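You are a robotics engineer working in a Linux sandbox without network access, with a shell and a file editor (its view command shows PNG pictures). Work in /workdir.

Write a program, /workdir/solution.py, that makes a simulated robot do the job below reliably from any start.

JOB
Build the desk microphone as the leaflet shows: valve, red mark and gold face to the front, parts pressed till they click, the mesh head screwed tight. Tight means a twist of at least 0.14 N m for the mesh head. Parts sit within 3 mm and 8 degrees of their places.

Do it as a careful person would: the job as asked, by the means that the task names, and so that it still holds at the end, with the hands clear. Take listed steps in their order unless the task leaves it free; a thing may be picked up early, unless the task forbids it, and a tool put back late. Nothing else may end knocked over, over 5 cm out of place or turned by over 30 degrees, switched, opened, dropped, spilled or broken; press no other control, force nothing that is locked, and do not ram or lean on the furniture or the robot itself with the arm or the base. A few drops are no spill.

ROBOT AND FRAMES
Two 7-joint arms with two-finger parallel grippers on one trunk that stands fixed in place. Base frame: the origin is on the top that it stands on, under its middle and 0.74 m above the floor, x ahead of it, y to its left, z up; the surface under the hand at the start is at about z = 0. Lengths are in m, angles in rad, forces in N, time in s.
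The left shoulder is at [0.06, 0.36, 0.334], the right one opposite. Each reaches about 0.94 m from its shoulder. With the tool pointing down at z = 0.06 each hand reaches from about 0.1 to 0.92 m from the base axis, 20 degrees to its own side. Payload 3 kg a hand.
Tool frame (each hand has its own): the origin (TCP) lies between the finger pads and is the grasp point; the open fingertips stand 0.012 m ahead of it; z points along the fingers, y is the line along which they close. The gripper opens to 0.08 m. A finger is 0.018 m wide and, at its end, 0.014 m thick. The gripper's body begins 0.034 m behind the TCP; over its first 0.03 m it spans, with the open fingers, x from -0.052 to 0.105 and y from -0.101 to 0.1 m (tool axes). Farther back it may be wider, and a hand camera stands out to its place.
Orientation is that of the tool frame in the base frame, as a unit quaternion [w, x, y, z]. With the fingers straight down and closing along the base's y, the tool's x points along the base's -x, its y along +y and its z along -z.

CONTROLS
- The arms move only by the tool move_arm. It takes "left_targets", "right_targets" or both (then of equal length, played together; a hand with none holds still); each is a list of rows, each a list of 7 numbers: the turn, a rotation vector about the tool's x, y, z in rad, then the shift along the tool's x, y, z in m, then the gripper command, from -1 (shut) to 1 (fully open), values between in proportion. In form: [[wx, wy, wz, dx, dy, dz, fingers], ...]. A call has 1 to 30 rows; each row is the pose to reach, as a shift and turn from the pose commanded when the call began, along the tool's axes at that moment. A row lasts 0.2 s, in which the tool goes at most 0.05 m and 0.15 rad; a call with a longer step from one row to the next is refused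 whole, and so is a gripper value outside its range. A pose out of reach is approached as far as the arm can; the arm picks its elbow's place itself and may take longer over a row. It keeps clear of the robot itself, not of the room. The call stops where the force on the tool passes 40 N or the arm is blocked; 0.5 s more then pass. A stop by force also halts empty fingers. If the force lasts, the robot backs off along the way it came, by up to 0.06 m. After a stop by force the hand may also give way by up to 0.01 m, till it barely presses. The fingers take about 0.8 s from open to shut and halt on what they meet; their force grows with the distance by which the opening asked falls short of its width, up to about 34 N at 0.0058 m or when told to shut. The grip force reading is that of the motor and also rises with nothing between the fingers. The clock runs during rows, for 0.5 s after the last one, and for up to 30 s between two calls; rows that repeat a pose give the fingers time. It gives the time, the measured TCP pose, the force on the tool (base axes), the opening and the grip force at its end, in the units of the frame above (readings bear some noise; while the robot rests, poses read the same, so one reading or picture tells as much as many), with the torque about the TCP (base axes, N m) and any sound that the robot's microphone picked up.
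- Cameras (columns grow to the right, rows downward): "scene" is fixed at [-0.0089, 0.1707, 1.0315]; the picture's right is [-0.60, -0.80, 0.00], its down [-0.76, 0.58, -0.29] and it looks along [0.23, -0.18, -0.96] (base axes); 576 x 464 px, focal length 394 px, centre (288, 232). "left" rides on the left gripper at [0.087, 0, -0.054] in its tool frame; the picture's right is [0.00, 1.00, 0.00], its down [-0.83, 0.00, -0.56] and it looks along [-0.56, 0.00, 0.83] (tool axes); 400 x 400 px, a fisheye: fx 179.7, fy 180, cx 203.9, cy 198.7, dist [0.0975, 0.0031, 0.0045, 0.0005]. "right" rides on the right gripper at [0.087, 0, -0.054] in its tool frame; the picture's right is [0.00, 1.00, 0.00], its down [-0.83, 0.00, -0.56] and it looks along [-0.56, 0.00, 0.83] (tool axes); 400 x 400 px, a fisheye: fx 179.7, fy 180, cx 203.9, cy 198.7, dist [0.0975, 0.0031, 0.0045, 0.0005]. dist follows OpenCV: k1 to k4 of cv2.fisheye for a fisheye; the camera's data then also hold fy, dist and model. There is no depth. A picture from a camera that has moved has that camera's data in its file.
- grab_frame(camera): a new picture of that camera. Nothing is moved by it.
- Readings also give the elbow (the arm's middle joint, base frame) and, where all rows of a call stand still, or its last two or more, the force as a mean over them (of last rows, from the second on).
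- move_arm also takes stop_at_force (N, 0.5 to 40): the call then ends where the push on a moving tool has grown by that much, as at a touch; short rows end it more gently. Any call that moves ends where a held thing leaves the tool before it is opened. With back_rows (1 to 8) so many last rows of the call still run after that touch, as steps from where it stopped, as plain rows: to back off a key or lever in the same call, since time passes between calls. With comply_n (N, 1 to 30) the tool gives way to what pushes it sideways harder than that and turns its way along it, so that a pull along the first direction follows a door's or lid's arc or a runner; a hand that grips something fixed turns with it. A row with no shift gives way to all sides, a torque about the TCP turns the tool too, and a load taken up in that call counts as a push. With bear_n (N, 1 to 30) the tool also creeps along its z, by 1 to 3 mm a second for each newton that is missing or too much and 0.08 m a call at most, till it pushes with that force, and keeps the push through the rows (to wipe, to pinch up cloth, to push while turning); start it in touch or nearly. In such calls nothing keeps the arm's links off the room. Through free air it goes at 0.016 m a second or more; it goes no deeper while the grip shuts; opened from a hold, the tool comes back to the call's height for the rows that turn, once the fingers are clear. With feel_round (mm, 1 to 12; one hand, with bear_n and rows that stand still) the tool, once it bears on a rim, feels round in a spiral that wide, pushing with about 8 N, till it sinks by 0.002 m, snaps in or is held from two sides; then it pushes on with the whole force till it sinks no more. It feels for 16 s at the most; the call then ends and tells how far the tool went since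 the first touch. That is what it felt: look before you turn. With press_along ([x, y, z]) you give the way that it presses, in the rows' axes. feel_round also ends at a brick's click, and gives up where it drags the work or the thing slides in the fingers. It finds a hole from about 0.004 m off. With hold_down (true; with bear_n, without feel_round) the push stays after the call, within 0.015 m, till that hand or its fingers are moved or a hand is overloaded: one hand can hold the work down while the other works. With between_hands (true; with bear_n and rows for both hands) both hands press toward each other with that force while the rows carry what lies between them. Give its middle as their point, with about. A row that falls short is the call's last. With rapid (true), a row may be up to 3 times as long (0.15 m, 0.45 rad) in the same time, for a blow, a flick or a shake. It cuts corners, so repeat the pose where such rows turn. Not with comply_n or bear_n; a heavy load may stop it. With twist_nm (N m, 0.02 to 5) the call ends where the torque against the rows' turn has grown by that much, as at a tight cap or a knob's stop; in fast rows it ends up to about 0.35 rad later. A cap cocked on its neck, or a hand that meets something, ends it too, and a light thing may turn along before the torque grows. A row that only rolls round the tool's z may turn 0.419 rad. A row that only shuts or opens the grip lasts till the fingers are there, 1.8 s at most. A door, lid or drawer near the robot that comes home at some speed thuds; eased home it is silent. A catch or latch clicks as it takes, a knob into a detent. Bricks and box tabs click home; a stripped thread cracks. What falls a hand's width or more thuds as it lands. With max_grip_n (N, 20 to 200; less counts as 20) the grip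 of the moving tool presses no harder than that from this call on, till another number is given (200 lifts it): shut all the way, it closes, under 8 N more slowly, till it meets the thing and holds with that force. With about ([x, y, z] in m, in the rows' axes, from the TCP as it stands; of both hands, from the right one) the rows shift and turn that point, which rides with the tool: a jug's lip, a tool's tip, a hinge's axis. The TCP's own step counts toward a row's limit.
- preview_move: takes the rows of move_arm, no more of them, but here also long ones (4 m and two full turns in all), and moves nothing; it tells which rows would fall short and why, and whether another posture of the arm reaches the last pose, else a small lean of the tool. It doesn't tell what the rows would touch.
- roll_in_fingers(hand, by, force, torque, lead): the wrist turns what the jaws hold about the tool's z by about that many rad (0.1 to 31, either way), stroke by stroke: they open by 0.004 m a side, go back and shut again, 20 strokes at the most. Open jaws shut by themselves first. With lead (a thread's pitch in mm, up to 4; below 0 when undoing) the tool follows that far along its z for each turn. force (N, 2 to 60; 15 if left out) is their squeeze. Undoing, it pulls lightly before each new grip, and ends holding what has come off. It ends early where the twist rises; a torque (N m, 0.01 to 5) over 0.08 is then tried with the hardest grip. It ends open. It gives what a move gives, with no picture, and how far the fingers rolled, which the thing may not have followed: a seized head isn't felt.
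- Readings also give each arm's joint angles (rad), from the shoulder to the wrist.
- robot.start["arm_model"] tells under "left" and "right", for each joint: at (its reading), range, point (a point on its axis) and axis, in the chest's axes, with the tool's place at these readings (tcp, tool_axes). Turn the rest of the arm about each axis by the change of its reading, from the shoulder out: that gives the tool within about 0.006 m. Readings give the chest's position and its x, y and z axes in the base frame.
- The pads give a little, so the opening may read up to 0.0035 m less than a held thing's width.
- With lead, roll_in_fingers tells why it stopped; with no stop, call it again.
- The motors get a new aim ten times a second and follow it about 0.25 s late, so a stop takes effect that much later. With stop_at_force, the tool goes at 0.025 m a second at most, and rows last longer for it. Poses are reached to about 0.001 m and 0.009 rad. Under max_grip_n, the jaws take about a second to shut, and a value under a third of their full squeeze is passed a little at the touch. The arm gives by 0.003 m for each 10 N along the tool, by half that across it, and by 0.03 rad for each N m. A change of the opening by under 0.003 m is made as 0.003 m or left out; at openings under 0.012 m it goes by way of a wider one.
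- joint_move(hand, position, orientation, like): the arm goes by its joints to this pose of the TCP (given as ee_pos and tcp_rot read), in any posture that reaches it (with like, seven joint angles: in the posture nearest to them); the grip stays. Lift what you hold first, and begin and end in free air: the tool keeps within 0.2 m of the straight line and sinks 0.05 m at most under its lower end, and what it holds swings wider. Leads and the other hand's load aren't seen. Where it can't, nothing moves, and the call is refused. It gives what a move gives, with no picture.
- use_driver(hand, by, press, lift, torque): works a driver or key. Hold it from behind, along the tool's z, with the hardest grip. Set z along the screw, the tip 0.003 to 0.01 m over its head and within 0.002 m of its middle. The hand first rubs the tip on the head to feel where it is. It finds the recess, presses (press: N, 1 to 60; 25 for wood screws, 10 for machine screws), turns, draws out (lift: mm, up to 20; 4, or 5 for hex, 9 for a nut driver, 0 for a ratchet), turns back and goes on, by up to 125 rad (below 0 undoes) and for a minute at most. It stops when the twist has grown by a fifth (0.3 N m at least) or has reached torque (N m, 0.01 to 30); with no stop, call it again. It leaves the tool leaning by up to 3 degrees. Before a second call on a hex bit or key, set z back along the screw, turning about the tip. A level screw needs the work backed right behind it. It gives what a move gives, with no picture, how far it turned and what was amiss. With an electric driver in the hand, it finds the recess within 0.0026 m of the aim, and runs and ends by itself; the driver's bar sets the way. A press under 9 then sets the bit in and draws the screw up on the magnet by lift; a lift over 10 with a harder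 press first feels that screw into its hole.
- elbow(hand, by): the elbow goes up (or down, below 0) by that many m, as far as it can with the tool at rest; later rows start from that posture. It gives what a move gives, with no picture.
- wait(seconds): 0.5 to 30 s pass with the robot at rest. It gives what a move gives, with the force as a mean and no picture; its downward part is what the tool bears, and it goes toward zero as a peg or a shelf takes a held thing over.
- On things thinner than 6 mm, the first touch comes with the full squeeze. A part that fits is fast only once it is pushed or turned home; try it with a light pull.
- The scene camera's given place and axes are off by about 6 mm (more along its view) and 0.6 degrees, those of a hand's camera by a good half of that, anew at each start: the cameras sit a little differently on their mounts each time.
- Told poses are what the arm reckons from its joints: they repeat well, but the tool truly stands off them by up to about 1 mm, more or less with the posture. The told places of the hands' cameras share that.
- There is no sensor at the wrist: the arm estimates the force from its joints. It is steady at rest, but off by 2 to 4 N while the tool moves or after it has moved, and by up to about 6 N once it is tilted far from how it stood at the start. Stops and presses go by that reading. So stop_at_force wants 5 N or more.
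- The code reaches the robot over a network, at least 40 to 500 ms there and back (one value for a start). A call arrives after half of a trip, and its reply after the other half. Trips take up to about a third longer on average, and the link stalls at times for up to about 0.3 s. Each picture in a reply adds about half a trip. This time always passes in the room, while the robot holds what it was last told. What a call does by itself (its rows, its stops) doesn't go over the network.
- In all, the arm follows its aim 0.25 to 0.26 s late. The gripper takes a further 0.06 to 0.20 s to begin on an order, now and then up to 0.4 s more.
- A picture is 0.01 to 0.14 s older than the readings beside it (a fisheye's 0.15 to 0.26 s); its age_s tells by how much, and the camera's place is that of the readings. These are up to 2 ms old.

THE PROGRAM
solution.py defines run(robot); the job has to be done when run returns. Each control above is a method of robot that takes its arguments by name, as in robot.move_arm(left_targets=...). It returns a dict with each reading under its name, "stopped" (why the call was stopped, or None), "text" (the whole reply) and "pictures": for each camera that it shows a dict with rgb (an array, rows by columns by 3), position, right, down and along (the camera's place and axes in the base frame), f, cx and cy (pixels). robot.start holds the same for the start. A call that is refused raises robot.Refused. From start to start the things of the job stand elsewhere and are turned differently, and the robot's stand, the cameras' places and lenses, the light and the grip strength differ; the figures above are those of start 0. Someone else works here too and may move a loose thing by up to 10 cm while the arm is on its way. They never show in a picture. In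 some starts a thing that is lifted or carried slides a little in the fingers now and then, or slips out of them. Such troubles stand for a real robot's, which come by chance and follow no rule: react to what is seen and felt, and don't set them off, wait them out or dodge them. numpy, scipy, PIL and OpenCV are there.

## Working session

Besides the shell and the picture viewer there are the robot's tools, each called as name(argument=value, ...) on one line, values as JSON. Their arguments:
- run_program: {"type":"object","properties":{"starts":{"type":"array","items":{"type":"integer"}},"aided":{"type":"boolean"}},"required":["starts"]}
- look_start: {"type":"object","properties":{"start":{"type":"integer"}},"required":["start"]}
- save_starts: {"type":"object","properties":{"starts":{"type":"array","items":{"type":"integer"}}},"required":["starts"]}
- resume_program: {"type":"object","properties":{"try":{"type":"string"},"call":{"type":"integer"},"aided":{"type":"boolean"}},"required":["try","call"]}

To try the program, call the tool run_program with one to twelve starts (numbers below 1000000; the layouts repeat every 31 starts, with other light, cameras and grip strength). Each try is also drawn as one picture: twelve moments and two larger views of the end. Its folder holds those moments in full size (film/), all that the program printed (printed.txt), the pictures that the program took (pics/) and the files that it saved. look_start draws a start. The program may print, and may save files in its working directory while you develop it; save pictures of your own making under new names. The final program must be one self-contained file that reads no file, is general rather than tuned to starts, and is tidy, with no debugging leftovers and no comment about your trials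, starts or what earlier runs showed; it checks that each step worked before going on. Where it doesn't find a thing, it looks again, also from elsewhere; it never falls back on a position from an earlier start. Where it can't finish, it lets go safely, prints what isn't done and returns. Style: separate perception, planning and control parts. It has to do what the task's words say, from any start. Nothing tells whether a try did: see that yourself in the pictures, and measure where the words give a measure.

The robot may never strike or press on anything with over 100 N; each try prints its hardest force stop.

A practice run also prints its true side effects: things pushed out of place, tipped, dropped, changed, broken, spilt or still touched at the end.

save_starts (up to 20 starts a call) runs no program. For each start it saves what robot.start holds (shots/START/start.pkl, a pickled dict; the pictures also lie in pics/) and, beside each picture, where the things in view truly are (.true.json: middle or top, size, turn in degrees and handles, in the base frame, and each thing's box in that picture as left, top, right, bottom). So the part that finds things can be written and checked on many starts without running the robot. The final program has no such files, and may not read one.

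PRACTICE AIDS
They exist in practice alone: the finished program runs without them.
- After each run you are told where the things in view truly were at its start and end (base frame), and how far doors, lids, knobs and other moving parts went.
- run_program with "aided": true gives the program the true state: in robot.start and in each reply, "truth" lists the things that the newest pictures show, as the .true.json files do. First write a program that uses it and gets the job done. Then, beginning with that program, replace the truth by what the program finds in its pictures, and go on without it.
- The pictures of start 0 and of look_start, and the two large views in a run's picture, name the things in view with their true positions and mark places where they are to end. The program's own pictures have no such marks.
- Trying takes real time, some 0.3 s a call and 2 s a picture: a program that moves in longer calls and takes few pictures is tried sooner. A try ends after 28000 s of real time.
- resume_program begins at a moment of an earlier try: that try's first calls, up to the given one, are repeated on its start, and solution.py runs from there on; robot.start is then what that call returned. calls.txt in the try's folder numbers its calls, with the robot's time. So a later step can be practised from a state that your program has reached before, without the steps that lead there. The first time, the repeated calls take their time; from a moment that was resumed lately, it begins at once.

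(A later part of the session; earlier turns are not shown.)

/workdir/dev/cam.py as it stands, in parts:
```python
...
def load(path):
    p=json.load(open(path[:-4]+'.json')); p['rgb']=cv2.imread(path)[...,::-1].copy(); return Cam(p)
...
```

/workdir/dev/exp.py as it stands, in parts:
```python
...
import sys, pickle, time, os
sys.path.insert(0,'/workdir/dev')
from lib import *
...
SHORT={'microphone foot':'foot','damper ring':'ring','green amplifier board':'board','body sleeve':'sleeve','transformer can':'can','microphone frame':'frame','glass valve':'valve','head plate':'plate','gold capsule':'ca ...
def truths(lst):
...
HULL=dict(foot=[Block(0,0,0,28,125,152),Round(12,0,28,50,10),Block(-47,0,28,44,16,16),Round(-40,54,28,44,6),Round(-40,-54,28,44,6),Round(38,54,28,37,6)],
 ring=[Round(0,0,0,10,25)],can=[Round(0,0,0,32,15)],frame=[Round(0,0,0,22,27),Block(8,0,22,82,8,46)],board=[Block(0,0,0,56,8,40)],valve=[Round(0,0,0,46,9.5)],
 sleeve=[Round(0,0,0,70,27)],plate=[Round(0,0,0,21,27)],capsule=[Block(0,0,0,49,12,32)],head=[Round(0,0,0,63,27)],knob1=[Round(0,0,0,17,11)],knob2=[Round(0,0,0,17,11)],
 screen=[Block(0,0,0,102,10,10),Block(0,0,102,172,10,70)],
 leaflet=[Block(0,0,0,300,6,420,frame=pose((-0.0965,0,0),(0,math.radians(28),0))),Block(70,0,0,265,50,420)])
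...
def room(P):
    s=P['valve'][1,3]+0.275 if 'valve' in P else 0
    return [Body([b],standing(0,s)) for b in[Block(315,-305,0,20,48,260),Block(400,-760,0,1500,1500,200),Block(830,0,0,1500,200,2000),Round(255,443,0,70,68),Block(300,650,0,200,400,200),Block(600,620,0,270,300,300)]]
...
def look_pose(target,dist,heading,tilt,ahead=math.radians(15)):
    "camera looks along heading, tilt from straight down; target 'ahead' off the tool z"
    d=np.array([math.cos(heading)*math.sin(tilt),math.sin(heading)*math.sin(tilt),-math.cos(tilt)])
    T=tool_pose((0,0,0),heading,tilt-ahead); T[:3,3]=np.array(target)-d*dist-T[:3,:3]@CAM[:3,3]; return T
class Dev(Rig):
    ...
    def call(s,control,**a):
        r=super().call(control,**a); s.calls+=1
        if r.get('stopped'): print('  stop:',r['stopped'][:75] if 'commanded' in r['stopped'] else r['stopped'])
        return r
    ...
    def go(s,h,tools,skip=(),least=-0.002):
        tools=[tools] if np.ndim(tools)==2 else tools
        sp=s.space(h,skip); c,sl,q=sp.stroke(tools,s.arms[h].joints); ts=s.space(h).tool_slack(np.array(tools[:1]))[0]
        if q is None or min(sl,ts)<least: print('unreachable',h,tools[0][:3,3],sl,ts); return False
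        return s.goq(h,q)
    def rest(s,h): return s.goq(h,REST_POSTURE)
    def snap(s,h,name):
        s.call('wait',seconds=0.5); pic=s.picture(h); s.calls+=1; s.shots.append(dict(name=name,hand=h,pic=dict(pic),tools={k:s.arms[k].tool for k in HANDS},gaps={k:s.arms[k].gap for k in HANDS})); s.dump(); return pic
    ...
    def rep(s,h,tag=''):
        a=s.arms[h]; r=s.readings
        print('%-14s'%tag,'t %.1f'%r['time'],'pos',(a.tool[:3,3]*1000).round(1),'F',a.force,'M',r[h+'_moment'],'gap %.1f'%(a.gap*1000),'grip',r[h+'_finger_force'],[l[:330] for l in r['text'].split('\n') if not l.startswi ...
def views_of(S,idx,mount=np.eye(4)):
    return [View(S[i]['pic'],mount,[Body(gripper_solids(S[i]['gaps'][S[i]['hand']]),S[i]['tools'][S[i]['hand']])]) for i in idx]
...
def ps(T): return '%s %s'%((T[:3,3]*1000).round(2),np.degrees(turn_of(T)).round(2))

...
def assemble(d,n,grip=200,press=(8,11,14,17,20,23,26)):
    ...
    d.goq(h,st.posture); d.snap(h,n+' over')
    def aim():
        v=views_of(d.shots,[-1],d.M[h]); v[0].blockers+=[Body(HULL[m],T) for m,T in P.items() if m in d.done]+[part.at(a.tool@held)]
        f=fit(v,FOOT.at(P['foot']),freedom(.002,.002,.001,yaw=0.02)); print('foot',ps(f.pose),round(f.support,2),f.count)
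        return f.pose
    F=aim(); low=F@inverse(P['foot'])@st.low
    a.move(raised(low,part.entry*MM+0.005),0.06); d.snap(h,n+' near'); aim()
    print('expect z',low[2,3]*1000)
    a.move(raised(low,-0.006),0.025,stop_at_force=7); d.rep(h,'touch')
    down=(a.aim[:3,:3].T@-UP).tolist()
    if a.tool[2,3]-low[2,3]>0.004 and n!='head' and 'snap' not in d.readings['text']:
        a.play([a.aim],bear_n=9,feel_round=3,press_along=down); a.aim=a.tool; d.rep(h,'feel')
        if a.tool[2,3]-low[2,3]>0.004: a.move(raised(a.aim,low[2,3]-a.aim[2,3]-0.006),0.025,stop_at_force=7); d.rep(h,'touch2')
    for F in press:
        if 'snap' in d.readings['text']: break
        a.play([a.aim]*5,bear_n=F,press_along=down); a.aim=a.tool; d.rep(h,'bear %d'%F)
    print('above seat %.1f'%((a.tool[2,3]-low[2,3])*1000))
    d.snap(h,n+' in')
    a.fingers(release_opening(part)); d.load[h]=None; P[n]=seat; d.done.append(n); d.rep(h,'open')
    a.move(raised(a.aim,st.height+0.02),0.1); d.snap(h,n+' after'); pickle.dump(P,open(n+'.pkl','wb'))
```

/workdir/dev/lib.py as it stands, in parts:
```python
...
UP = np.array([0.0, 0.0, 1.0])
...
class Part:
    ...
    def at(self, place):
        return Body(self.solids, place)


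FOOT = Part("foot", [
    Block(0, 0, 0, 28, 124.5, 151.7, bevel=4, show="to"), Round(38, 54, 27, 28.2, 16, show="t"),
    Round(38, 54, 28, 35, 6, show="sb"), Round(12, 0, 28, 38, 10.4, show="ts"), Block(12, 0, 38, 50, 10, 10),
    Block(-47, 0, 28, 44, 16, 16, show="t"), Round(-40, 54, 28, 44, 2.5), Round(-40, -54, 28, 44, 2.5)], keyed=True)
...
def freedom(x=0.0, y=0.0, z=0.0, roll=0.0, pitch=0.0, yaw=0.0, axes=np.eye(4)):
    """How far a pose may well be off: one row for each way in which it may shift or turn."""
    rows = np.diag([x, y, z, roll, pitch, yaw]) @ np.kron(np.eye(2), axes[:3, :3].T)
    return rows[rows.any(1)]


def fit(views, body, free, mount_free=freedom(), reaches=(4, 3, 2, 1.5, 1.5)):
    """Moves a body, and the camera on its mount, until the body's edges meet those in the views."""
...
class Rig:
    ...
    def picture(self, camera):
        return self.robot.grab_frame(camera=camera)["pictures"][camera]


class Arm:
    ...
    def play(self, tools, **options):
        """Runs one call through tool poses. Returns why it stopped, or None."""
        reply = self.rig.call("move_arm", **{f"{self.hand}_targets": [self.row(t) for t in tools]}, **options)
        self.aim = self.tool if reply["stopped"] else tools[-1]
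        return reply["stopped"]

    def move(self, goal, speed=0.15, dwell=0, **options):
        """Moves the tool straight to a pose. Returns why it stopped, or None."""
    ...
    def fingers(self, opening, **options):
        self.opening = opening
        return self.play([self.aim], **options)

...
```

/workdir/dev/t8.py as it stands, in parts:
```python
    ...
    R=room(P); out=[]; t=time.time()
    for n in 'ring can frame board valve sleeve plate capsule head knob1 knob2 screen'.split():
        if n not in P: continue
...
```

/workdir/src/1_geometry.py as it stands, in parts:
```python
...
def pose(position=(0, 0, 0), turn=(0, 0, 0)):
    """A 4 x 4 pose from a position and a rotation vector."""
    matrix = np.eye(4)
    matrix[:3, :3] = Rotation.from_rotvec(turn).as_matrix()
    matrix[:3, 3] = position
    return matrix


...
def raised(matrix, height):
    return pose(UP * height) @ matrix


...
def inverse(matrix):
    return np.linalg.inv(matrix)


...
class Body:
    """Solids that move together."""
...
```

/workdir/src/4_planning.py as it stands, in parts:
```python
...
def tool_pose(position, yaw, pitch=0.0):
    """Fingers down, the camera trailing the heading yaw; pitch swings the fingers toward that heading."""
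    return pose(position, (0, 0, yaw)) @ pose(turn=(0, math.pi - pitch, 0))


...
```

```bash
cd /workdir; cat runs/011_start9/printed.txt | sed -e "s/: the force on the tool changed.*/ touch/" | cut -c1-450
```

```text
----- ring call 38
left pitch -20 heading 316 298
lying [221.  70.   0.] [0. 0. 1.] fit [222.22  68.58   0.  ] [0. 0. 1.] 0.99 91
down           t 67.5 pos [222.5  68.9  16.3] F [1.6 0.1 1. ] M [-0.08, 0.16, 0.05] gap 66.0 grip 0.0 []
grip           t 69.2 pos [222.5  68.9  16.5] F [1.5 0.  1. ] M [-0.1, 0.16, 0.08] gap 45.6 grip 40.5 []
lift           t 70.8 pos [222.4  69.2  66.4] F [0.5 0.2 0.7] M [-0.07, 0.02, -0.17] gap 45.6 grip 40.5 []
foot [248.13 -82.3    0.12] [ 0.    0.   -1.56] 1.0 145
foot [248.37 -82.51   0.23] [ 0.    0.   -1.53] 0.98 179
expect z 44.46985628817412
  stop: stopped in row 7 (left hand) touch
touch          t 79.7 pos [260.1 -82.8  44.4] F [1.2 0.4 2.1] M [-0.04, 0.1, 0.1] gap 45.6 grip 41.3 []
bear 8         t 81.3 pos [260.2 -83.   44.3] F [0.2 2.  7.3] M [0.03, 0.02, 0.15] gap 45.6 grip 40.7 []
above seat -0.2
open           t 84.1 pos [260.3 -83.   44.2] F [1.2 0.4 1. ] M [-0.05, 0.13, 0.11] gap 60.5 grip 0.0 []
----- can call 63
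right pitch -10 heading 59 43
lying [285.  79.   0.] [  0.   0. -16.] fit [284.9   78.03   0.  ] [  0.   0. -16.] 0.55 60
down           t 102.0 pos [285.1  78.9  24.8] F [-0.7  0.4 -0.4] M [-0.02, 0.02, 0.07] gap 45.9 grip 0.0 []
grip           t 103.2 pos [285.1  79.2  25.8] F [-0.8 -0.1 -0.2] M [0.03, -0.01, 0.03] gap 28.6 grip 40.8 []
lift           t 104.8 pos [285.2  78.9  75.5] F [-0.9  2.1 -2.5] M [-0.1, 0.01, 0.09] gap 28.6 grip 41.2 []
foot [247.51 -82.45  -0.06] [ 0.    0.   -1.66] 0.99 193
foot [247.5  -82.36   0.22] [ 0.    0.   -1.62] 0.94 202
expect z 53.32488350441602
  stop: stopped in row 4 (right hand) touch
touch          t 112.4 pos [287.8 -28.8  54.9] F [ 0.7  3.6 -4.4] M [-0.11, -0.15, 0.06] gap 28.6 grip 41.1 ['heard: snap']
above seat 1.6
open           t 115.0 pos [287.8 -28.8  54.9] F [-0.4  1.7 -0.5] M [-0.05, -0.06, 0.05] gap 39.4 grip 0.0 []
----- frame call 89
left pitch 0 heading 347 358
lying [ 128. -164.    0.] [  0.   0. -13.] fit [ 129.39 -165.38    0.  ] [  0.     0.   -12.96] 0.85 128
down           t 132.3 pos [ 135.5 -167.2   68.5] F [-0.3  0.9  1.1] M [-0.07, -0.16, 0.18] gap 60.5 grip 0.1 []
grip           t 134.1 pos [ 135.6 -167.1   68.5] F [-0.2  1.2  1. ] M [-0.1, -0.16, 0.18] gap 44.5 grip 40.9 []
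lift           t 135.7 pos [ 134.5 -166.7  118.3] F [-0.1 -0.2 -2.1] M [0.04, -0.12, -0.22] gap 44.5 grip 40.7 []
foot [248.29 -82.99   0.25] [ 0.    0.   -1.57] 1.0 73
foot [248.56 -82.62   0.16] [ 0.    0.   -1.56] 1.0 84
expect z 106.25052187221318
  stop: stopped in row 5 (left hand) touch
touch          t 143.7 pos [267.  -83.1 107.7] F [-0.2  2.2  0.1] M [-0.11, -0.14, -0.03] gap 44.5 grip 40.7 []
bear 8         t 145.3 pos [266.8 -83.3 107.6] F [1.9 4.7 5.2] M [0.0, -0.22, -0.06] gap 44.5 grip 40.5 []
bear 11        t 146.9 pos [266.9 -83.2 107.5] F [0.7 3.4 7.7] M [0.06, -0.15, -0.11] gap 44.5 grip 41.3 []
bear 14        t 148.5 pos [266.9 -83.5 107.4] F [ 1.1  5.9 12.8] M [0.19, -0.1, -0.19] gap 44.5 grip 40.7 []
bear 17        t 150.1 pos [267.  -83.4 107.4] F [ 0.1  5.  14.7] M [0.16, -0.06, -0.16] gap 44.5 grip 41.2 []
bear 20        t 151.7 pos [267.4 -82.8 106.5] F [ 0.4  8.8 17.7] M [-0.03, -0.02, -0.09] gap 44.5 grip 41.1 ['heard: snap']
above seat 0.2
open           t 154.8 pos [267.4 -82.8 106.5] F [ 0.   0.3 -0.3] M [-0.1, -0.09, -0.04] gap 55.4 grip 0.1 []
----- board call 120
left pitch -10 heading 270 268
lying [ 316. -210.    8.] [0. 0. 0.] fit [ 316.49 -209.38    8.  ] [0.   0.   0.46] 0.67 44
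down           t 165.2 pos [ 315.8 -210.1   59.7] F [0.3 0.3 0.9] M [-0.09, -0.09, 0.05] gap 17.3 grip 0.0 []
grip           t 166.5 pos [ 315.7 -210.1   59.6] F [0.1 0.4 1. ] M [-0.1, -0.05, 0.06] gap 1.0 grip 40.7 []
lift           t 168.1 pos [ 315.3 -209.8  109.5] F [ 0.6  0.5 -0.2] M [-0.03, -0.09, -0.2] gap 1.0 grip 41.3 []
foot [248.1  -82.43   0.1 ] [ 0.   0.  -1.6] 0.96 75
foot [248.19 -82.36   0.08] [ 0.    0.   -1.54] 0.99 83
expect z 111.47730105368564
  stop: stopped in row 15 (left hand) touch
touch          t 178.5 pos [265.6 -82.9 112.9] F [-0.2  0.7  1.1] M [-0.02, -0.03, -0.01] gap 1.0 grip 41.0 []
bear 8         t 180.1 pos [265.7 -83.1 112.8] F [-1.   2.7  8.1] M [0.08, -0.03, -0.02] gap 1.0 grip 41.4 []
bear 11        t 181.7 pos [265.7 -83.2 112.8] F [-1.5  4.4 11.1] M [0.08, -0.01, -0.04] gap 1.0 grip 40.6 []
bear 14        t 183.2 pos [265.7 -83.2 112.8] F [-2.   5.6 13.7] M [0.1, -0.01, -0.04] gap 1.0 grip 41.3 []
bear 17        t 184.8 pos [265.7 -83.2 112.7] F [-2.6  6.7 16.6] M [0.11, -0.01, -0.06] gap 1.0 grip 41.0 []
bear 20        t 186.4 pos [265.8 -83.2 112.7] F [-3.   7.9 19.3] M [0.12, -0.02, -0.06] gap 1.0 grip 41.1 []
bear 23        t 188.0 pos [265.8 -83.3 112.7] F [-3.9  9.9 24.5] M [0.14, -0.02, -0.08] gap 1.0 grip 41.1 []
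bear 26        t 189.6 pos [265.8 -83.3 112.6] F [-4.4 11.  27.1] M [0.17, -0.01, -0.08] gap 1.0 grip 40.6 []
above seat 1.1
open           t 192.7 pos [265.7 -83.  112.7] F [-0.2  0.6 -0.3] M [-0.07, -0.12, -0.14] gap 11.9 grip 0.1 []
----- valve call 150
left pitch 0 heading 315 358
lying [ 315. -275.   15.] [0. 0. 0.] fit [ 315.69 -275.99   15.  ] [0. 0. 0.] 0.81 31
down           t 204.1 pos [ 315.6 -276.    50.7] F [0.2 0.9 0.9] M [-0.02, -0.03, 0.01] gap 35.0 grip 0.2 []
grip           t 205.1 pos [ 315.6 -276.    50.7] F [0.3 0.9 1. ] M [-0.02, -0.01, 0.0] gap 17.7 grip 40.9 []
lift           t 206.7 pos [ 315.4 -275.5  100.9] F [ 0.  -0.2  0.2] M [0.0, -0.05, -0.13] gap 17.7 grip 40.7 []
foot [247.97 -82.96   0.05] [ 0.    0.   -1.51] 0.98 88
foot [248.19 -82.84  -0.26] [ 0.    0.   -1.58] 0.97 97
expect z 96.05067022731605
  stop: stopped in row 3 (left hand) touch
touch          t 215.9 pos [248.3 -82.4 101.9] F [1.3 1.2 1. ] M [-0.17, -0.06, -0.09] gap 17.7 grip 41.5 []
  stop: stopped in row 1 (left hand): it sank and bears again, or is held from two 
feel           t 221.3 pos [248.4 -80.9  99.2] F [ 0.9 -0.5  0.6] M [-0.09, -0.18, 0.01] gap 17.7 grip 40.7 ['the left tool went since the first touch: [-0.0001, 0.0018, 0.0003]']
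bear 8         t 222.9 pos [248.8 -81.3  99. ] F [-0.7  2.2  8.7] M [-0.03, -0.06, -0.06] gap 17.7 grip 41.0 []
bear 11        t 224.5 pos [248.8 -81.1  99. ] F [ 0.1  0.5 10.6] M [-0.06, -0.03, 0.0] gap 17.7 grip 40.9 []
bear 14        t 226.1 pos [248.8 -81.5  98.8] F [-0.6  2.5 16.3] M [0.05, -0.01, -0.01] gap 17.7 grip 40.9 []
bear 17        t 227.7 pos [248.6 -81.5  97.8] F [-1.1  2.1 16.7] M [0.13, 0.01, -0.04] gap 17.7 grip 41.6 ['heard: snap']
above seat 1.7
open           t 230.3 pos [248.6 -81.5  97.7] F [-0.4  1.3  2. ] M [-0.12, -0.09, -0.08] gap 28.6 grip 0.0 []
----- sleeve call 179
right pitch -10 heading 65 58
lying [332. 309.   0.] [  0.   0. -25.] fit [332.76 307.83   0.  ] [  0.   0. -25.] 0.86 145
down           t 249.5 pos [332.6 307.9  58.7] F [-1.2  0.1  0.1] M [0.1, -0.02, 0.22] gap 69.7 grip 0.1 []
grip           t 251.2 pos [332.9 307.7  59. ] F [-0.8  0.9 -0.2] M [0.0, 0.02, 0.08] gap 53.7 grip 40.6 []
lift           t 252.8 pos [333.  308.  109.5] F [-1.5  1.9 -1.1] M [-0.1, -0.1, 0.05] gap 53.7 grip 41.0 []
foot [247.39 -82.82   0.27] [ 0.    0.   -1.68] 1.0 76
foot [247.34 -82.73   0.12] [ 0.    0.   -1.66] 1.0 82
expect z 115.65432076890532
  stop: stopped in row 15 (right hand) touch
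touch          t 264.7 pos [259.1 -83.3 115. ] F [-0.3  0.2 -1. ] M [0.05, 0.08, 0.09] gap 53.7 grip 41.1 []
bear 8         t 266.3 pos [259.1 -83.2 115. ] F [-2.7 -2.7  8.1] M [0.01, 0.04, 0.08] gap 53.7 grip 40.7 []
bear 11        t 267.9 pos [259.1 -83.1 115. ] F [-3.  -3.6 11.3] M [-0.02, 0.06, 0.08] gap 53.7 grip 41.1 []
bear 14        t 269.4 pos [259.2 -83.  115. ] F [-3.1 -3.3 11.4] M [-0.04, 0.05, 0.09] gap 53.7 grip 41.0 []
bear 17        t 271.0 pos [259.2 -82.9 115. ] F [-4.4 -5.4 17.6] M [-0.01, 0.07, 0.08] gap 53.7 grip 40.8 []
bear 20        t 272.6 pos [259.3 -82.8 114.9] F [-4.5 -5.6 17.4] M [0.01, 0.07, 0.09] gap 53.7 grip 41.4 []
bear 23        t 274.2 pos [259.7 -82.8 114.9] F [-5.6 -7.6 23.7] M [0.04, 0.1, 0.08] gap 53.7 grip 40.9 []
bear 26        t 275.8 pos [259.8 -82.7 114.9] F [-4.9 -4.7 22.7] M [0.01, 0.08, 0.08] gap 53.7 grip 41.9 []
above seat -0.8
open           t 278.6 pos [259.8 -82.8 114.8] F [-1.   0.6 -1.4] M [-0.02, 0.01, 0.08] gap 63.6 grip 0.1 []
----- plate call 212
left pitch 0 heading 328 298
lying [ 252. -234.    0.] [ 0.  0. 28.] fit [ 253.22 -234.98    0.  ] [ 0.    0.   28.41] 0.84 133
down           t 297.7 pos [ 253.  -234.9   19.1] F [0.9 0.8 1. ] M [-0.15, -0.07, 0.05] gap 70.0 grip 0.1 []
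grip           t 299.2 pos [ 253.  -235.    19.2] F [0.9 0.7 1.1] M [-0.16, -0.07, 0.04] gap 52.7 grip 41.1 []
lift           t 300.8 pos [ 253.3 -234.6   69. ] F [ 0.2  0.6 -1. ] M [-0.09, -0.08, -0.16] gap 52.7 grip 41.3 []
foot [247.96 -82.57   0.15] [ 0.    0.   -1.51] 1.0 90
foot [248.14 -82.49  -0.22] [ 0.   0.  -1.5] 1.0 94
expect z 139.15206895334015
  stop: stopped in row 4 (left hand) touch
touch          t 309.9 pos [259.7 -82.9 140.7] F [0.4 1.4 0.6] M [-0.22, -0.14, -0.08] gap 52.7 grip 40.4 []
bear 8         t 311.5 pos [260.  -83.4 140.6] F [-0.3  2.9  7.5] M [-0.17, -0.12, -0.09] gap 52.7 grip 40.9 []
bear 11        t 313.1 pos [260.2 -83.6 140.7] F [0.  1.5 9.3] M [-0.17, -0.12, -0.1] gap 52.7 grip 40.8 []
bear 14        t 314.7 pos [260.2 -83.7 140.6] F [-0.8  3.1 13.9] M [-0.15, -0.1, -0.11] gap 52.7 grip 40.9 []
bear 17        t 316.3 pos [260.2 -83.8 140.6] F [-1.3  3.9 16.2] M [-0.15, -0.1, -0.11] gap 52.7 grip 40.7 []
bear 20        t 317.9 pos [260.2 -83.5 139.5] F [-2.6  5.8 17.8] M [-0.1, -0.04, -0.02] gap 52.7 grip 41.5 ['heard: snap']
above seat 0.3
open           t 320.5 pos [260.1 -83.4 139.4] F [0.  1.3 0.1] M [-0.19, -0.09, -0.02] gap 63.6 grip 0.1 []
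----- capsule call 244
left pitch 20 heading 270 268
lying [ 315. -330.   12.] [0. 0. 0.] fit [ 315.83 -331.34   12.  ] [0.   0.   0.02] 0.75 50
down           t 329.8 pos [ 316.1 -331.9   52.7] F [0.9 1.4 1. ] M [-0.08, -0.07, 0.08] gap 27.5 grip 0.1 []
grip           t 330.9 pos [ 315.7 -331.1   52.7] F [0.7 1.7 1.1] M [-0.09, -0.11, -0.01] gap 11.6 grip 40.8 []
lift           t 332.5 pos [ 315.8 -331.1  102. ] F [-0.4  0.4  0.7] M [-0.04, -0.13, -0.14] gap 11.6 grip 40.9 []
foot [247.97 -82.83   0.02] [ 0.    0.   -1.53] 0.98 67
foot [248.24 -83.22   0.12] [ 0.    0.   -1.54] 0.99 70
expect z 173.37002612965765
  stop: stopped in row 4 (left hand) touch
touch          t 342.6 pos [259.9 -84.  175.2] F [0.6 1.3 3.5] M [-0.16, -0.07, 0.02] gap 11.6 grip 40.9 []
bear 8         t 344.2 pos [260.  -84.3 175. ] F [-0.5  3.5  9.9] M [-0.02, 0.0, 0.09] gap 11.6 grip 42.4 []
bear 11        t 345.8 pos [260.1 -84.4 175. ] F [-2.3  4.4 14.6] M [-0.01, 0.06, 0.08] gap 11.6 grip 40.7 []
bear 14        t 347.4 pos [260.  -84.4 175. ] F [-2.5  3.5 13.7] M [-0.05, 0.01, 0.14] gap 11.6 grip 41.3 []
bear 17        t 349.0 pos [260.1 -84.5 174.8] F [-4.   6.3 18.5] M [0.01, 0.07, 0.16] gap 11.6 grip 40.6 []
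bear 20        t 350.5 pos [259.5 -83.9 173.9] F [-5.4  6.  17.8] M [0.07, -0.03, 0.08] gap 11.6 grip 41.3 ['heard: snap']
above seat 0.5
open           t 353.6 pos [259.4 -83.8 173.8] F [-0.3  0.6  0.7] M [0.06, -0.16, 0.12] gap 22.4 grip 0.1 []
----- head call 272
right pitch -10 heading 77 58
lying [144. 108.   0.] [  0.   0. -28.] fit [144.69 107.71   0.  ] [  0.   0. -28.] 0.55 50
down           t 372.9 pos [144.2 108.4  46.5] F [-1.5  0.1  0.5] M [0.22, 0.01, 0.15] gap 69.7 grip 0.1 []
grip           t 374.6 pos [144.1 108.4  46.6] F [-1.5  0.1  0.3] M [0.21, 0.01, 0.14] gap 52.7 grip 40.9 []
lift           t 376.2 pos [143.5 108.   96.2] F [-1.2 -0.6 -1.8] M [0.16, -0.05, 0.12] gap 52.7 grip 41.2 []
foot [247.22 -82.69   0.27] [ 0.    0.   -1.66] 1.0 63
foot [247.03 -82.69   0.25] [ 0.    0.   -1.69] 1.0 70
expect z 181.64801125581153
  stop: stopped in row 12 (right hand) touch
touch          t 386.0 pos [259.8 -82.3 186.2] F [-0.7  1.5  0.4] M [-0.01, 0.03, 0.11] gap 52.4 grip 40.7 ['heard: pop']
bear 8         t 387.6 pos [259.8 -82.3 186.2] F [-1.1  1.7  8. ] M [-0.04, 0.08, 0.1] gap 52.4 grip 40.8 []
above seat 4.6
open           t 390.4 pos [259.7 -82.4 186.1] F [-0.2  0.7  0. ] M [0.02, 0.06, 0.09] gap 63.6 grip 0.0 ['heard: snap']
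```

```bash
cd /workdir; tail -3 runs/011_start9/calls.txt; python - <<'EOF'
s=open('dev/exp.py').read()
s=s.replace("a.play([a.aim]*5,bear_n=F,press_along=down)","a.play([a.aim]*5,bear_n=F,press_along=down,comply_n=3)")
s=s.replace("a.move(raised(low,-0.006),0.025,stop_at_force=7); d.rep(h,'touch')","a.move(raised(low,-0.006),0.008,stop_at_force=6); d.rep(h,'touch')")
open('dev/exp.py','w').write(s)
EOF
cat > solution.py <<'EOF'
import sys,json
sys.path.insert(0,'/workdir/dev')
from exp import *
D=math.radians
def run(robot):
    P=pickle.load(open('/workdir/runs/011_start9/head.pkl','rb')); P0=truths(json.load(open('/workdir/shots/9/pics/000_scene.true.json'))['things'])
    d=Dev(robot,P); d.room=room(P0); d.M=pickle.load(open('/workdir/runs/010_start9/M.pkl','rb')); d.calls=299; d.done='ring can frame board valve sleeve plate capsule head'.split()
    d.rest('right'); h='left'; a=d.arms[h]; a.fingers(0.07)
    c=P['head'][:3,3]
    for hd,tl in((-60,75),(-120,75)):
        if d.go(h,look_pose(c+UP*0.01,0.12,D(hd),D(tl),D(15))): d.snap(h,'head side')
    G=tool_pose(c+UP*0.047,D(-60)); d.go(h,[raised(G,0.04),G]); d.snap(h,'head over')
    v=views_of(d.shots,[-1],d.M[h]); v[0].blockers+=[Body(HULL[m],T) for m,T in P.items() if m in d.done]
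    f=fit(v,FOOT.at(P['foot']),freedom(.002,.002,.001,yaw=0.02)); print('foot',ps(f.pose),round(f.support,2),f.count)
    G=f.pose@inverse(P['foot'])@G
    a.move(G,0.05); d.rep(h,'at'); print('call',d.calls)
    for k in range(6):
        r=d.call('roll_in_fingers',hand=h,by=6.0,force=15,torque=0.2,lead=2.0); a.aim=a.tool; a.opening=a.gap; d.rep(h,'roll'); print(r['text']); print(a.joints, {k:v for k,v in r.items() if not k.startswith(('left','right','chest','text'))})
        if r['stopped']: break
    a.fingers(0.07); a.move(raised(a.aim,0.05),0.1); d.snap(h,'screwed')
    for hd,tl in((-60,75),):
        if d.go(h,look_pose(c+UP*0.01,0.12,D(hd),D(tl),D(15))): d.snap(h,'head side')
    for n in 'knob1 knob2 screen'.split(): assemble(d,n)
EOF
```

```text
297 392.0 s move_arm
298 393.1 s wait
299 393.1 s grab_frame
```

resume_program(try="011_start9", call=299, aided=true)

```text
start 9: the program ran to its end; ended at 641 s after 125 calls; force stops 0; side effects: none; picture: runs/012_start9/film.png
truly, at the start (base frame, m): microphone foot middle [0.248, -0.082, 0.025], turned -92.0 degrees; damper ring middle [0.221, 0.07, 0.005], turned -89.0 degrees; green amplifier board middle [0.32, -0.21, 0.036], turned -90.0 degrees; body sleeve middle [0.332, 0.309, 0.035], turned -115.0 degrees; transformer can middle [0.285, 0.079, 0.016], turned -106.0 degrees; microphone frame middle [0.128, -0.164, 0.041], turned -103.0 degrees; glass valve middle [0.315, -0.275, 0.038], turned -90.0 degrees; head plate middle [0.252, -0.234, 0.011], turned -62.0 degrees; gold capsule middle [0.315, -0.33, 0.037], turned -90.0 degrees; mesh head middle [0.144, 0.108, 0.032], turned -118.0 degrees; cream knob middle [0.297, 0.129, 0.009], turned -79.0 degrees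; cream knob middle [0.243, 0.221, 0.009], turned -117.0 degrees; pop screen middle [0.315, -0.405, 0.091], turned -90.0 degrees; microphone leaflet middle [0.563, 0.107, 0.133], turned -86.0 degrees
truly, at the end (base frame, m): microphone foot middle [0.248, -0.082, 0.025], turned -91.0 degrees; damper ring middle [0.26, -0.082, 0.033], turned -106.0 degrees; body sleeve middle [0.26, -0.082, 0.091], turned -118.0 degrees; transformer can middle [0.287, -0.029, 0.046], turned -121.0 degrees; microphone frame middle [0.26, -0.082, 0.079], turned -92.0 degrees; head plate middle [0.26, -0.082, 0.132], turned -94.0 degrees; mesh head middle [0.26, -0.082, 0.168], turned -133.0 degrees; cream knob middle [0.209, -0.027, 0.039], turned -77.0 degrees; cream knob middle [0.254, 0.075, 0.009], turned -102.0 degrees; pop screen middle [0.201, -0.08, 0.115], turned -92.0 degrees; microphone leaflet middle [0.563, 0.107, 0.133], turned -86.0 degrees
-0.5] M [0.02, 0.04, -0.09] gap 20.7 grip 41.4 ['the left forearm leant on something, up to 42 N', 'hardest press of base, trunk or arm so far: 47 N']
  stop: stopped in row 2 (left hand): the arm was blocked (forearm on something out
bear 26        t 596.7 pos [247.9  88.8  55. ] F [ 0.7 -0.7  1.4] M [-0.11, 0.02, -0.06] gap 20.7 grip 40.7 ['the left forearm leant on something, up to 43 N', 'hardest press of base, trunk or arm so far: 47 N']
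above seat 5.6
open           t 598.9 pos [248.   88.7  55.1] F [-0.3  0.4 -0.7] M [-0.06, -0.05, -0.08] gap 31.6 grip 0.1 ['the left forearm leant on something, up to 14 N', 'hardest press of base, trunk or arm so far: 47 N']
----- screen call 393
left pitch 10 heading 270 268
lying [ 315. -405.    5.] [0. 0. 0.] fit [ 315.84 -406.36    5.  ] [0.   0.   1.59] 0.56 132
down           t 614.7 pos [ 315.  -404.9  166.5] F [0.5 0.2 0. ] M [0.03, -0.07, 0.18] gap 20.7 grip 0.0 ['hardest press of base, trunk or arm so far: 47 N']
grip           t 615.9 pos [ 315.  -404.9  166.4] F [0.6 0.1 0. ] M [0.04, -0.1, 0.17] gap 5.4 grip 40.6 ['hardest press of base, trunk or arm so far: 47 N']
lift           t 617.5 pos [ 315.2 -405.3  217. ] F [-0.2  0.1  0. ] M [0.06, -0.05, -0.26] gap 5.4 grip 41.0 ['hardest press of base, trunk or arm so far: 47 N']
foot [248.06 -82.12   0.06] [ 0.    0.   -1.38] 1.0 46
foot [248.47 -82.09   0.23] [ 0.    0.   -1.47] 1.0 46
expect z 190.4438355118257
  stop: stopped in row 15 (left hand): the force on the tool changed by as much as 
touch          t 629.4 pos [201.5 -81.  192. ] F [-0.1  0.9  2. ] M [0.14, -0.18, 0.05] gap 5.4 grip 41.6 ['hardest press of base, trunk or arm so far: 47 N']
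bear 8         t 630.9 pos [201.6 -81.3 191.9] F [-0.5  1.9  6.7] M [0.17, -0.1, 0.1] gap 5.4 grip 40.8 ['hardest press of base, trunk or arm so far: 47 N']
bear 11        t 632.5 pos [201.7 -81.6 191.6] F [-0.9  2.8 11. ] M [0.26, -0.07, 0.1] gap 5.4 grip 40.8 ['hardest press of base, trunk or arm so far: 47 N']
bear 14        t 634.1 pos [201.6 -81.2 191.6] F [-0.3  1.9 12.3] M [0.23, -0.05, 0.15] gap 5.4 grip 41.1 ['hardest press of base, trunk or arm so far: 47 N']
bear 17        t 635.7 pos [201.5 -81.3 190.6] F [-2.   4.7 17.4] M [0.37, 0.01, 0.09] gap 5.4 grip 40.9 ['heard: snap', 'hardest press of base, trunk or arm so far: 47 N']
above seat 0.2
open           t 638.7 pos [201.  -80.7 190.5] F [ 0.5 -0.2  0.8] M [0.11, -0.12, 0.03] gap 15.6 grip 0.0 ['hardest press of base, trunk or arm so far: 47 N']
```

```bash
cd /workdir; cat runs/012_start9/printed.txt | sed -e "s/: the force on the tool changed.*/ touch/" | grep -v '^right\|^chest' | cut -c1-420 | head -120
```

```text
foot [248.05 -82.48   0.22] [ 0.    0.   -1.39] 1.0 72
at             t 418.0 pos [260.3 -82.7 181.7] F [0.6 0.7 0.4] M [-0.09, 0.04, 0.02] gap 70.4 grip 0.1 []
call 316
roll           t 437.7 pos [259.7 -82.7 180.4] F [-0.6  1.3  0.4] M [-0.11, -0.09, -0.11] gap 66.6 grip 0.1 ['fingers rolled: 6.004', 'strokes: 3']
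time: 437.7
left_ee_pos: [0.2597, -0.0827, 0.1804]
left_tcp_rot: [0.003, 0.929, -0.37, 0.001]
left_wrist_force: [-0.6, 1.3, 0.4]
left_mean force: [-0.55, 1.26, 0.32]
left_moment: [-0.11, -0.09, -0.11]
left_finger_gap: 0.0666
left_finger_force: 0.1
left_joint angles: [-0.911, -0.122, 2.068, 2.438, 0.183, 0.648, -2.887]
left_elbow: [0.07, 0.2542, 0.643]
fingers rolled: 6.004
strokes: 3
[-0.911 -0.122  2.068  2.438  0.183  0.648 -2.887] {'stopped': None, 'time': 437.7, 'fingers rolled': 6.004, 'strokes': 3, 'truth': [{'name': 'microphone foot', 'centre': [0.248, -0.081, 0.025], 'size': [0.152, 0.125, 0.05], 'yaw': -91.0, 'tilt': 0, 'foot_top_z': [0.0, 0.05]}, {'name': 'damper ring', 'centre': [0.26, -0.082, 0.033], 'size': [0.05, 0.05, 0.01], 'yaw': -106.0, 'tilt': 0, 'foot_top_z': [0.028, 0.038]}, 
roll           t 465.7 pos [259.5 -82.4 178.4] F [ 1.   1.2 -0.4] M [-0.13, -0.03, -0.03] gap 66.6 grip 0.1 ['fingers rolled: 6.004', 'strokes: 3']
time: 465.7
left_ee_pos: [0.2595, -0.0824, 0.1784]
left_tcp_rot: [0.001, 0.972, -0.236, 0.002]
left_wrist_force: [1.0, 1.2, -0.4]
left_mean force: [0.98, 1.19, -0.29]
left_moment: [-0.13, -0.03, -0.03]
left_finger_gap: 0.0666
left_finger_force: 0.1
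left_joint angles: [-0.855, -0.145, 2.016, 2.44, 0.215, 0.646, -2.623]
left_elbow: [0.0628, 0.25, 0.642]
fingers rolled: 6.004
strokes: 3
[-0.855 -0.145  2.016  2.44   0.215  0.646 -2.623] {'stopped': None, 'time': 465.7, 'fingers rolled': 6.004, 'strokes': 3, 'truth': [{'name': 'microphone foot', 'centre': [0.248, -0.081, 0.025], 'size': [0.152, 0.125, 0.05], 'yaw': -91.0, 'tilt': 0, 'foot_top_z': [0.0, 0.05]}, {'name': 'damper ring', 'centre': [0.26, -0.082, 0.033], 'size': [0.05, 0.05, 0.01], 'yaw': -106.0, 'tilt': 0, 'foot_top_z': [0.028, 0.038]}, 
roll           t 493.3 pos [259.2 -82.5 176.7] F [-0.6  0.1 -0.1] M [-0.05, -0.12, -0.03] gap 67.7 grip 0.1 ['fingers rolled: 6.004', 'strokes: 3']
time: 493.3
left_ee_pos: [0.2592, -0.0825, 0.1767]
left_tcp_rot: [0.001, 0.995, -0.096, -0.002]
left_wrist_force: [-0.6, 0.1, -0.1]
left_mean force: [-0.56, 0.17, -0.11]
left_moment: [-0.05, -0.12, -0.03]
left_finger_gap: 0.0677
left_finger_force: 0.1
left_joint angles: [-0.81, -0.175, 1.972, 2.435, 0.271, 0.658, -2.381]
left_elbow: [0.0549, 0.2449, 0.6401]
fingers rolled: 6.004
strokes: 3
[-0.81  -0.175  1.972  2.435  0.271  0.658 -2.381] {'stopped': None, 'time': 493.3, 'fingers rolled': 6.004, 'strokes': 3, 'truth': [{'name': 'microphone foot', 'centre': [0.248, -0.081, 0.025], 'size': [0.152, 0.125, 0.05], 'yaw': -91.0, 'tilt': 0, 'foot_top_z': [0.0, 0.05]}, {'name': 'damper ring', 'centre': [0.26, -0.082, 0.033], 'size': [0.05, 0.05, 0.01], 'yaw': -106.0, 'tilt': 0, 'foot_top_z': [0.028, 0.038]}, 
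  stop: the twist at the wrist rose to the torque asked for
roll           t 507.5 pos [259.4 -82.5 176.4] F [-0.4  1.2  0.3] M [-0.12, -0.24, -0.12] gap 67.3 grip 0.1 ['fingers rolled: 0.559', 'strokes: 2']
time: 507.5
left_ee_pos: [0.2594, -0.0825, 0.1764]
left_tcp_rot: [0.001, 0.998, 0.063, -0.004]
left_wrist_force: [-0.4, 1.2, 0.3]
left_mean force: [-0.42, 1.32, 0.39]
left_moment: [-0.12, -0.24, -0.12]
left_finger_gap: 0.0673
left_finger_force: 0.1
left_joint angles: [-0.724, -0.227, 1.888, 2.428, 0.365, 0.674, -2.131]
left_elbow: [0.04, 0.2378, 0.6359]
fingers rolled: 0.559
strokes: 2
stopped: the twist at the wrist rose to the torque asked for
[-0.724 -0.227  1.888  2.428  0.365  0.674 -2.131] {'stopped': 'the twist at the wrist rose to the torque asked for', 'time': 507.5, 'fingers rolled': 0.559, 'strokes': 2, 'truth': [{'name': 'microphone foot', 'centre': [0.248, -0.081, 0.025], 'size': [0.152, 0.125, 0.05], 'yaw': -91.0, 'tilt': 0, 'foot_top_z': [0.0, 0.05]}, {'name': 'damper ring', 'centre': [0.26, -0.082, 0.033], 'size': [0.05, 0.05, 0.01], 'yaw': -
----- knob1 call 328
lying [297. 129.   0.] [ 0.  0. 11.] fit [296.83 128.82   0.  ] [ 0.  0. 11.] 0.9 39
down           t 535.0 pos [297.2 128.9  18. ] F [-2.3  0.7 -0.1] M [0.01, -0.13, 0.11] gap 38.4 grip 0.0 []
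grip           t 536.0 pos [297.2 129.   18. ] F [-2.3  0.4 -0.1] M [0.04, -0.12, 0.1] gap 21.1 grip 40.8 []
lift           t 537.6 pos [297.4 128.3  68.3] F [-2.   0.2 -2. ] M [-0.09, -0.2, 0.08] gap 21.1 grip 41.1 []
foot [247.72 -82.35  -0.01] [ 0.    0.   -1.52] 1.0 105
foot [247.55 -82.25  -0.18] [ 0.    0.   -1.51] 0.97 113
expect z 49.3400309662037
  stop: stopped in row 13 (right hand) touch
touch          t 547.5 pos [209.8 -26.7  49.4] F [-1.2  0.2  1.2] M [0.05, 0.05, 0.12] gap 21.1 grip 40.9 []
bear 8         t 549.1 pos [209.7 -26.7  49.3] F [-1.4  1.   4.8] M [0.02, 0.03, 0.11] gap 21.1 grip 40.9 []
bear 11        t 550.7 pos [209.7 -26.7  49.2] F [-2.2 -0.8 10.6] M [0.01, 0.04, 0.11] gap 21.1 grip 41.0 []
bear 14        t 552.3 pos [209.7 -26.6  49.1] F [-2.8 -1.9 14.2] M [0.01, 0.04, 0.11] gap 21.1 grip 41.2 []
bear 17        t 553.9 pos [209.6 -26.8  48.2] F [-3.3 -3.2 17.8] M [-0.04, 0.01, 0.13] gap 21.1 grip 41.0 ['heard: snap']
above seat -1.1
open           t 556.5 pos [209.6 -26.9  48.1] F [-1.3  0.3 -1.5] M [0.05, -0.01, 0.12] gap 32.0 grip 0.2 []
----- knob2 call 359
left pitch 20 heading 48 88
lying [243. 221.   0.] [  0.   0. -27.] fit [244.97 220.45   0.  ] [  0.   0. -27.] 0.53 49
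down           t 575.8 pos [243.1 220.4  18.5] F [1.1 0.2 1.3] M [-0.04, 0.07, -0.04] gap 38.4 grip 0.1 []
grip           t 576.8 pos [243.1 220.4  18.6] F [1.1 0.  1.5] M [-0.02, 0.06, -0.04] gap 20.7 grip 41.2 []
lift           t 578.4 pos [243.2 222.   69. ] F [-0.3  1.1 -0.1] M [-0.17, -0.22, -0.3] gap 20.7 grip 41.2 []
refused it found no way there; nothing moved
foot [248. -82.   0.] [ 0.  0. -2.] 0.0 0
foot [248. -82.   0.] [ 0.  0. -2.] 0.0 0
expect z 49.354492739361916
  stop: stopped in row 8 (left hand): the arm was blocked (forearm on something out
touch          t 587.5 pos [234.  106.9  59.7] F [ 0.1 -0.4  0.6] M [-0.1, 0.0, -0.15] gap 20.7 grip 40.9 ['the left forearm leant on something, up to 47 N', 'heard: pop', 'hardest press of base, trunk or arm so far: 47 N']
  stop: stopped in row 1 (left hand): the arm was blocked (forearm on something out
feel           t 588.7 pos [235.7 105.6  58.9] F [ 0.3  0.1 -0.2] M [-0.13, 0.16, -0.15] gap 20.7 grip 40.9 ['the left forearm leant on something, up to 45 N', 'hardest press of base, trunk or arm so far: 47 N']
  stop: stopped in row 3 (left hand): the arm was blocked (forearm on something out
touch2         t 589.7 pos [237.  104.   57.9] F [-0.2  0.4 -0.3] M [-0.25, -0.07, -0.04] gap 20.7 grip 41.1 ['the left forearm leant on something, up to 43 N', 'hardest press of base, trunk or arm so far: 47 N']
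  stop: stopped in row 3 (left hand): the arm was blocked (forearm on something out
bear 8         t 590.8 pos [238.7 101.4  57.5] F [0.2 1.5 0.7] M [-0.3, 0.05, -0.1] gap 20.7 grip 41.4 ['the left forearm leant on something, up to 43 N', 'hardest press of base, trunk or arm so far: 47 N']
  stop: stopped in row 3 (left hand): the arm was blocked (forearm on something out
bear 11        t 591.9 pos [239.6  99.9  57.4] F [0.5 1.6 1. ] M [-0.24, 0.1, -0.1] gap 20.7 grip 40.9 ['the left forearm leant on something, up to 43 N', 'hardest press of base, trunk or arm so far: 47 N']
  stop: stopped in row 3 (left hand): the arm was blocked (forearm on something out
bear 14        t 592.9 pos [241.   98.1  56.5] F [0.1 0.9 0.6] M [-0.24, 0.06, -0.13] gap 20.7 grip 40.4 ['the left forearm leant on something, up to 43 N', 'hardest press of base, trunk or arm so far: 47 N']
  stop: stopped in row 2 (left hand): the arm was blocked (forearm on something out
bear 17        t 593.8 pos [243.   96.   56.6] F [0.2 0.2 0.5] M [-0.13, 0.1, -0.13] gap 20.7 grip 41.1 ['the left forearm leant on something, up to 43 N', 'hardest press of base, trunk or arm so far: 47 N']
  stop: stopped in row 2 (left hand): the arm was blocked (forearm on something out
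bear 20        t 594.8 pos [244.7  93.8  55.9] F [0.9 0.8 0.3] M [-0.02, 0.24, -0.05] gap 20.7 grip 41.1 ['the left forearm leant on something, up to 44 N', 'hardest press of base, trunk or arm so far: 47 N']
  stop: stopped in row 2 (left hand): the arm was blocked (forearm on something out
bear 23        t 595.8 pos [246.5  91.2  55.8] F [ 0.2 -0.5 -0.5] M [0.02, 0.04, -0.09] gap 20.7 grip 41.4 ['the left forearm leant on something, up to 42 N', 'hardest press of base, trunk or arm so far: 47 N']
  stop: stopped in row 2 (left hand): the arm was blocked (forearm on something out
bear 26        t 596.7 pos [247.9  88.8  55. ] F [ 0.7 -0.7  1.4] M [-0.11, 0.02, -0.06] gap 20.7 grip 40.7 ['the left forearm leant on something, up to 43 N', 'hardest press of base, trunk or arm so far: 47 N']
above seat 5.6
open           t 598.9 pos [248.   88.7  55.1] F [-0.3  0.4 -0.7] M [-0.06, -0.05, -0.08] gap 31.6 grip 0.1 ['the left forearm leant on something, up to 14 N', 'hardest press of base, trunk or arm so far: 47 N']
----- screen call 393
left pitch 10 heading 270 268
lying [ 315. -405.    5.] [0. 0. 0.] fit [ 315.84 -406.36    5.  ] [0.   0.   1.59] 0.56 132
down           t 614.7 pos [ 315.  -404.9  166.5] F [0.5 0.2 0. ] M [0.03, -0.07, 0.18] gap 20.7 grip 0.0 ['hardest press of base, trunk or arm so far: 47 N']
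grip           t 615.9 pos [ 315.  -404.9  166.4] F [0.6 0.1 0. ] M [0.04, -0.1, 0.17] gap 5.4 grip 40.6 ['hardest press of base, trunk or arm so far: 47 N']
lift           t 617.5 pos [ 315.2 -405.3  217. ] F [-0.2  0.1  0. ] M [0.06, -0.05, -0.26] gap 5.4 grip 41.0 ['hardest press of base, trunk or arm so far: 47 N']
foot [248.06 -82.12   0.06] [ 0.    0.   -1.38] 1.0 46
foot [248.47 -82.09   0.23] [ 0.    0.   -1.47] 1.0 46
expect z 190.4438355118257
  stop: stopped in row 15 (left hand) touch
touch          t 629.4 pos [201.5 -81.  192. ] F [-0.1  0.9  2. ] M [0.14, -0.18, 0.05] gap 5.4 grip 41.6 ['hardest press of base, trunk or arm so far: 47 N']
```

View /workdir/runs/012_start9/film.png

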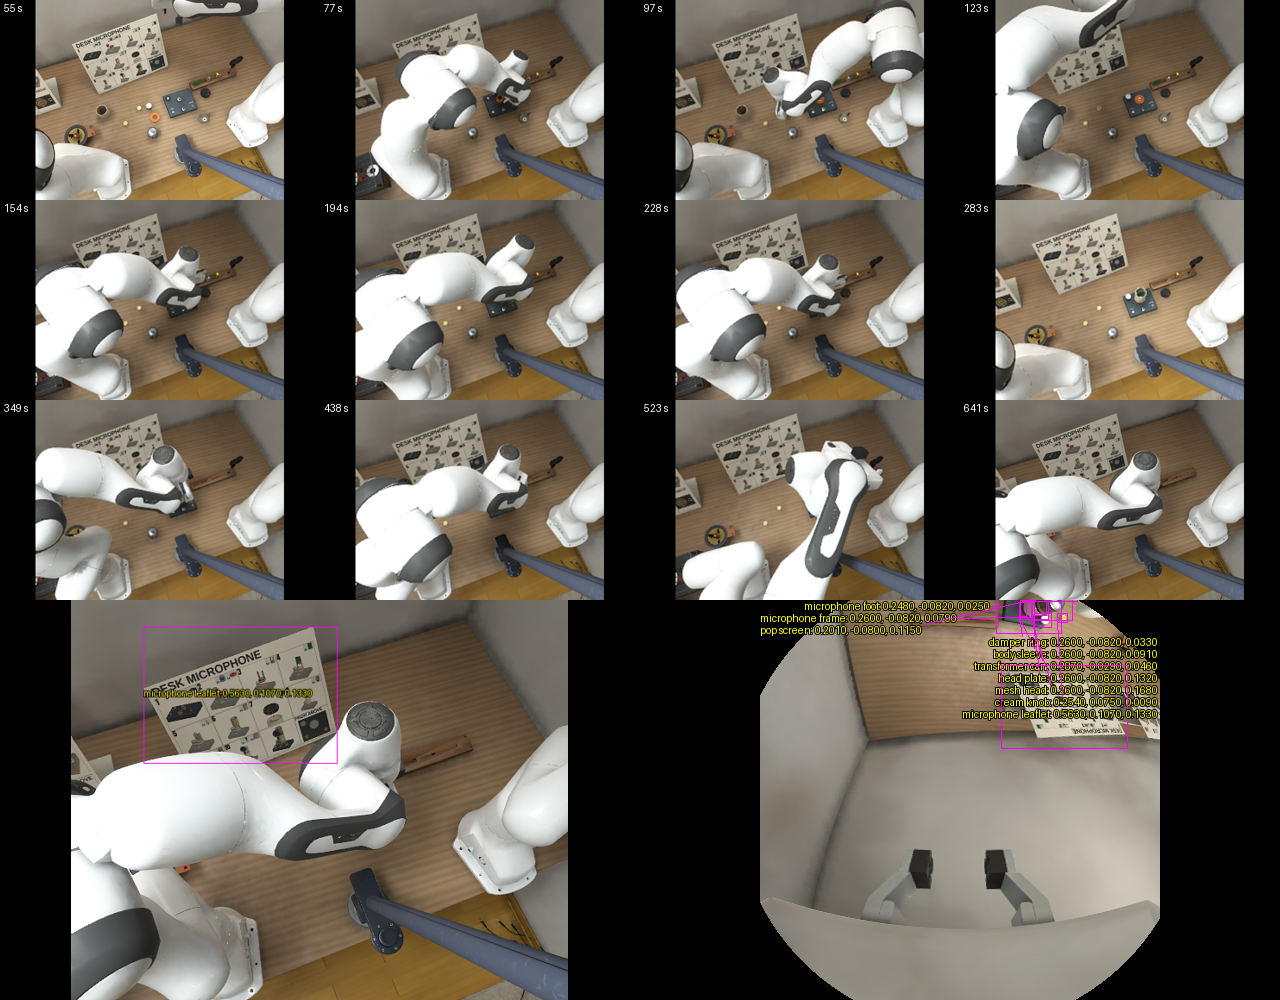

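```bash
cd /workdir; sed -n 314,322p runs/012_start9/calls.txt; cat > solution.py <<'EOF'
import sys,json
sys.path.insert(0,'/workdir/dev')
from exp import *
D=math.radians
def run(robot):
    P=pickle.load(open('/workdir/runs/011_start9/head.pkl','rb')); P0=truths(json.load(open('/workdir/shots/9/pics/000_scene.true.json'))['things'])
    d=Dev(robot,P); h='left'; a=d.arms[h]
    def tr():
        d.picture('left'); r=d.call('wait',seconds=0.5)
        print('   ',[(SHORT[t['name']],t['yaw'],t['centre'][2]) for t in d.picture('scene') and robot.grab_frame(camera='left')['truth'] if SHORT.get(t['name']) in('foot','head','plate','frame','sleeve')])
    tr()
    for tq in (0.05,0.1,0.14,0.2,0.25,0.3,0.35,0.4,0.5,0.6,0.8,1.0):
        r=d.call('roll_in_fingers',hand=h,by=2.0,force=15,torque=tq,lead=1.5); a.aim=a.tool; a.opening=a.gap; d.rep(h,'roll %.2f'%tq); tr()
EOF
```

```text
314 416.4 s wait
315 416.5 s grab_frame
316 418.0 s move_arm
317 437.7 s roll_in_fingers
318 465.7 s roll_in_fingers
319 493.3 s roll_in_fingers
320 507.5 s roll_in_fingers
321 508.8 s move_arm
322 510.0 s move_arm
```

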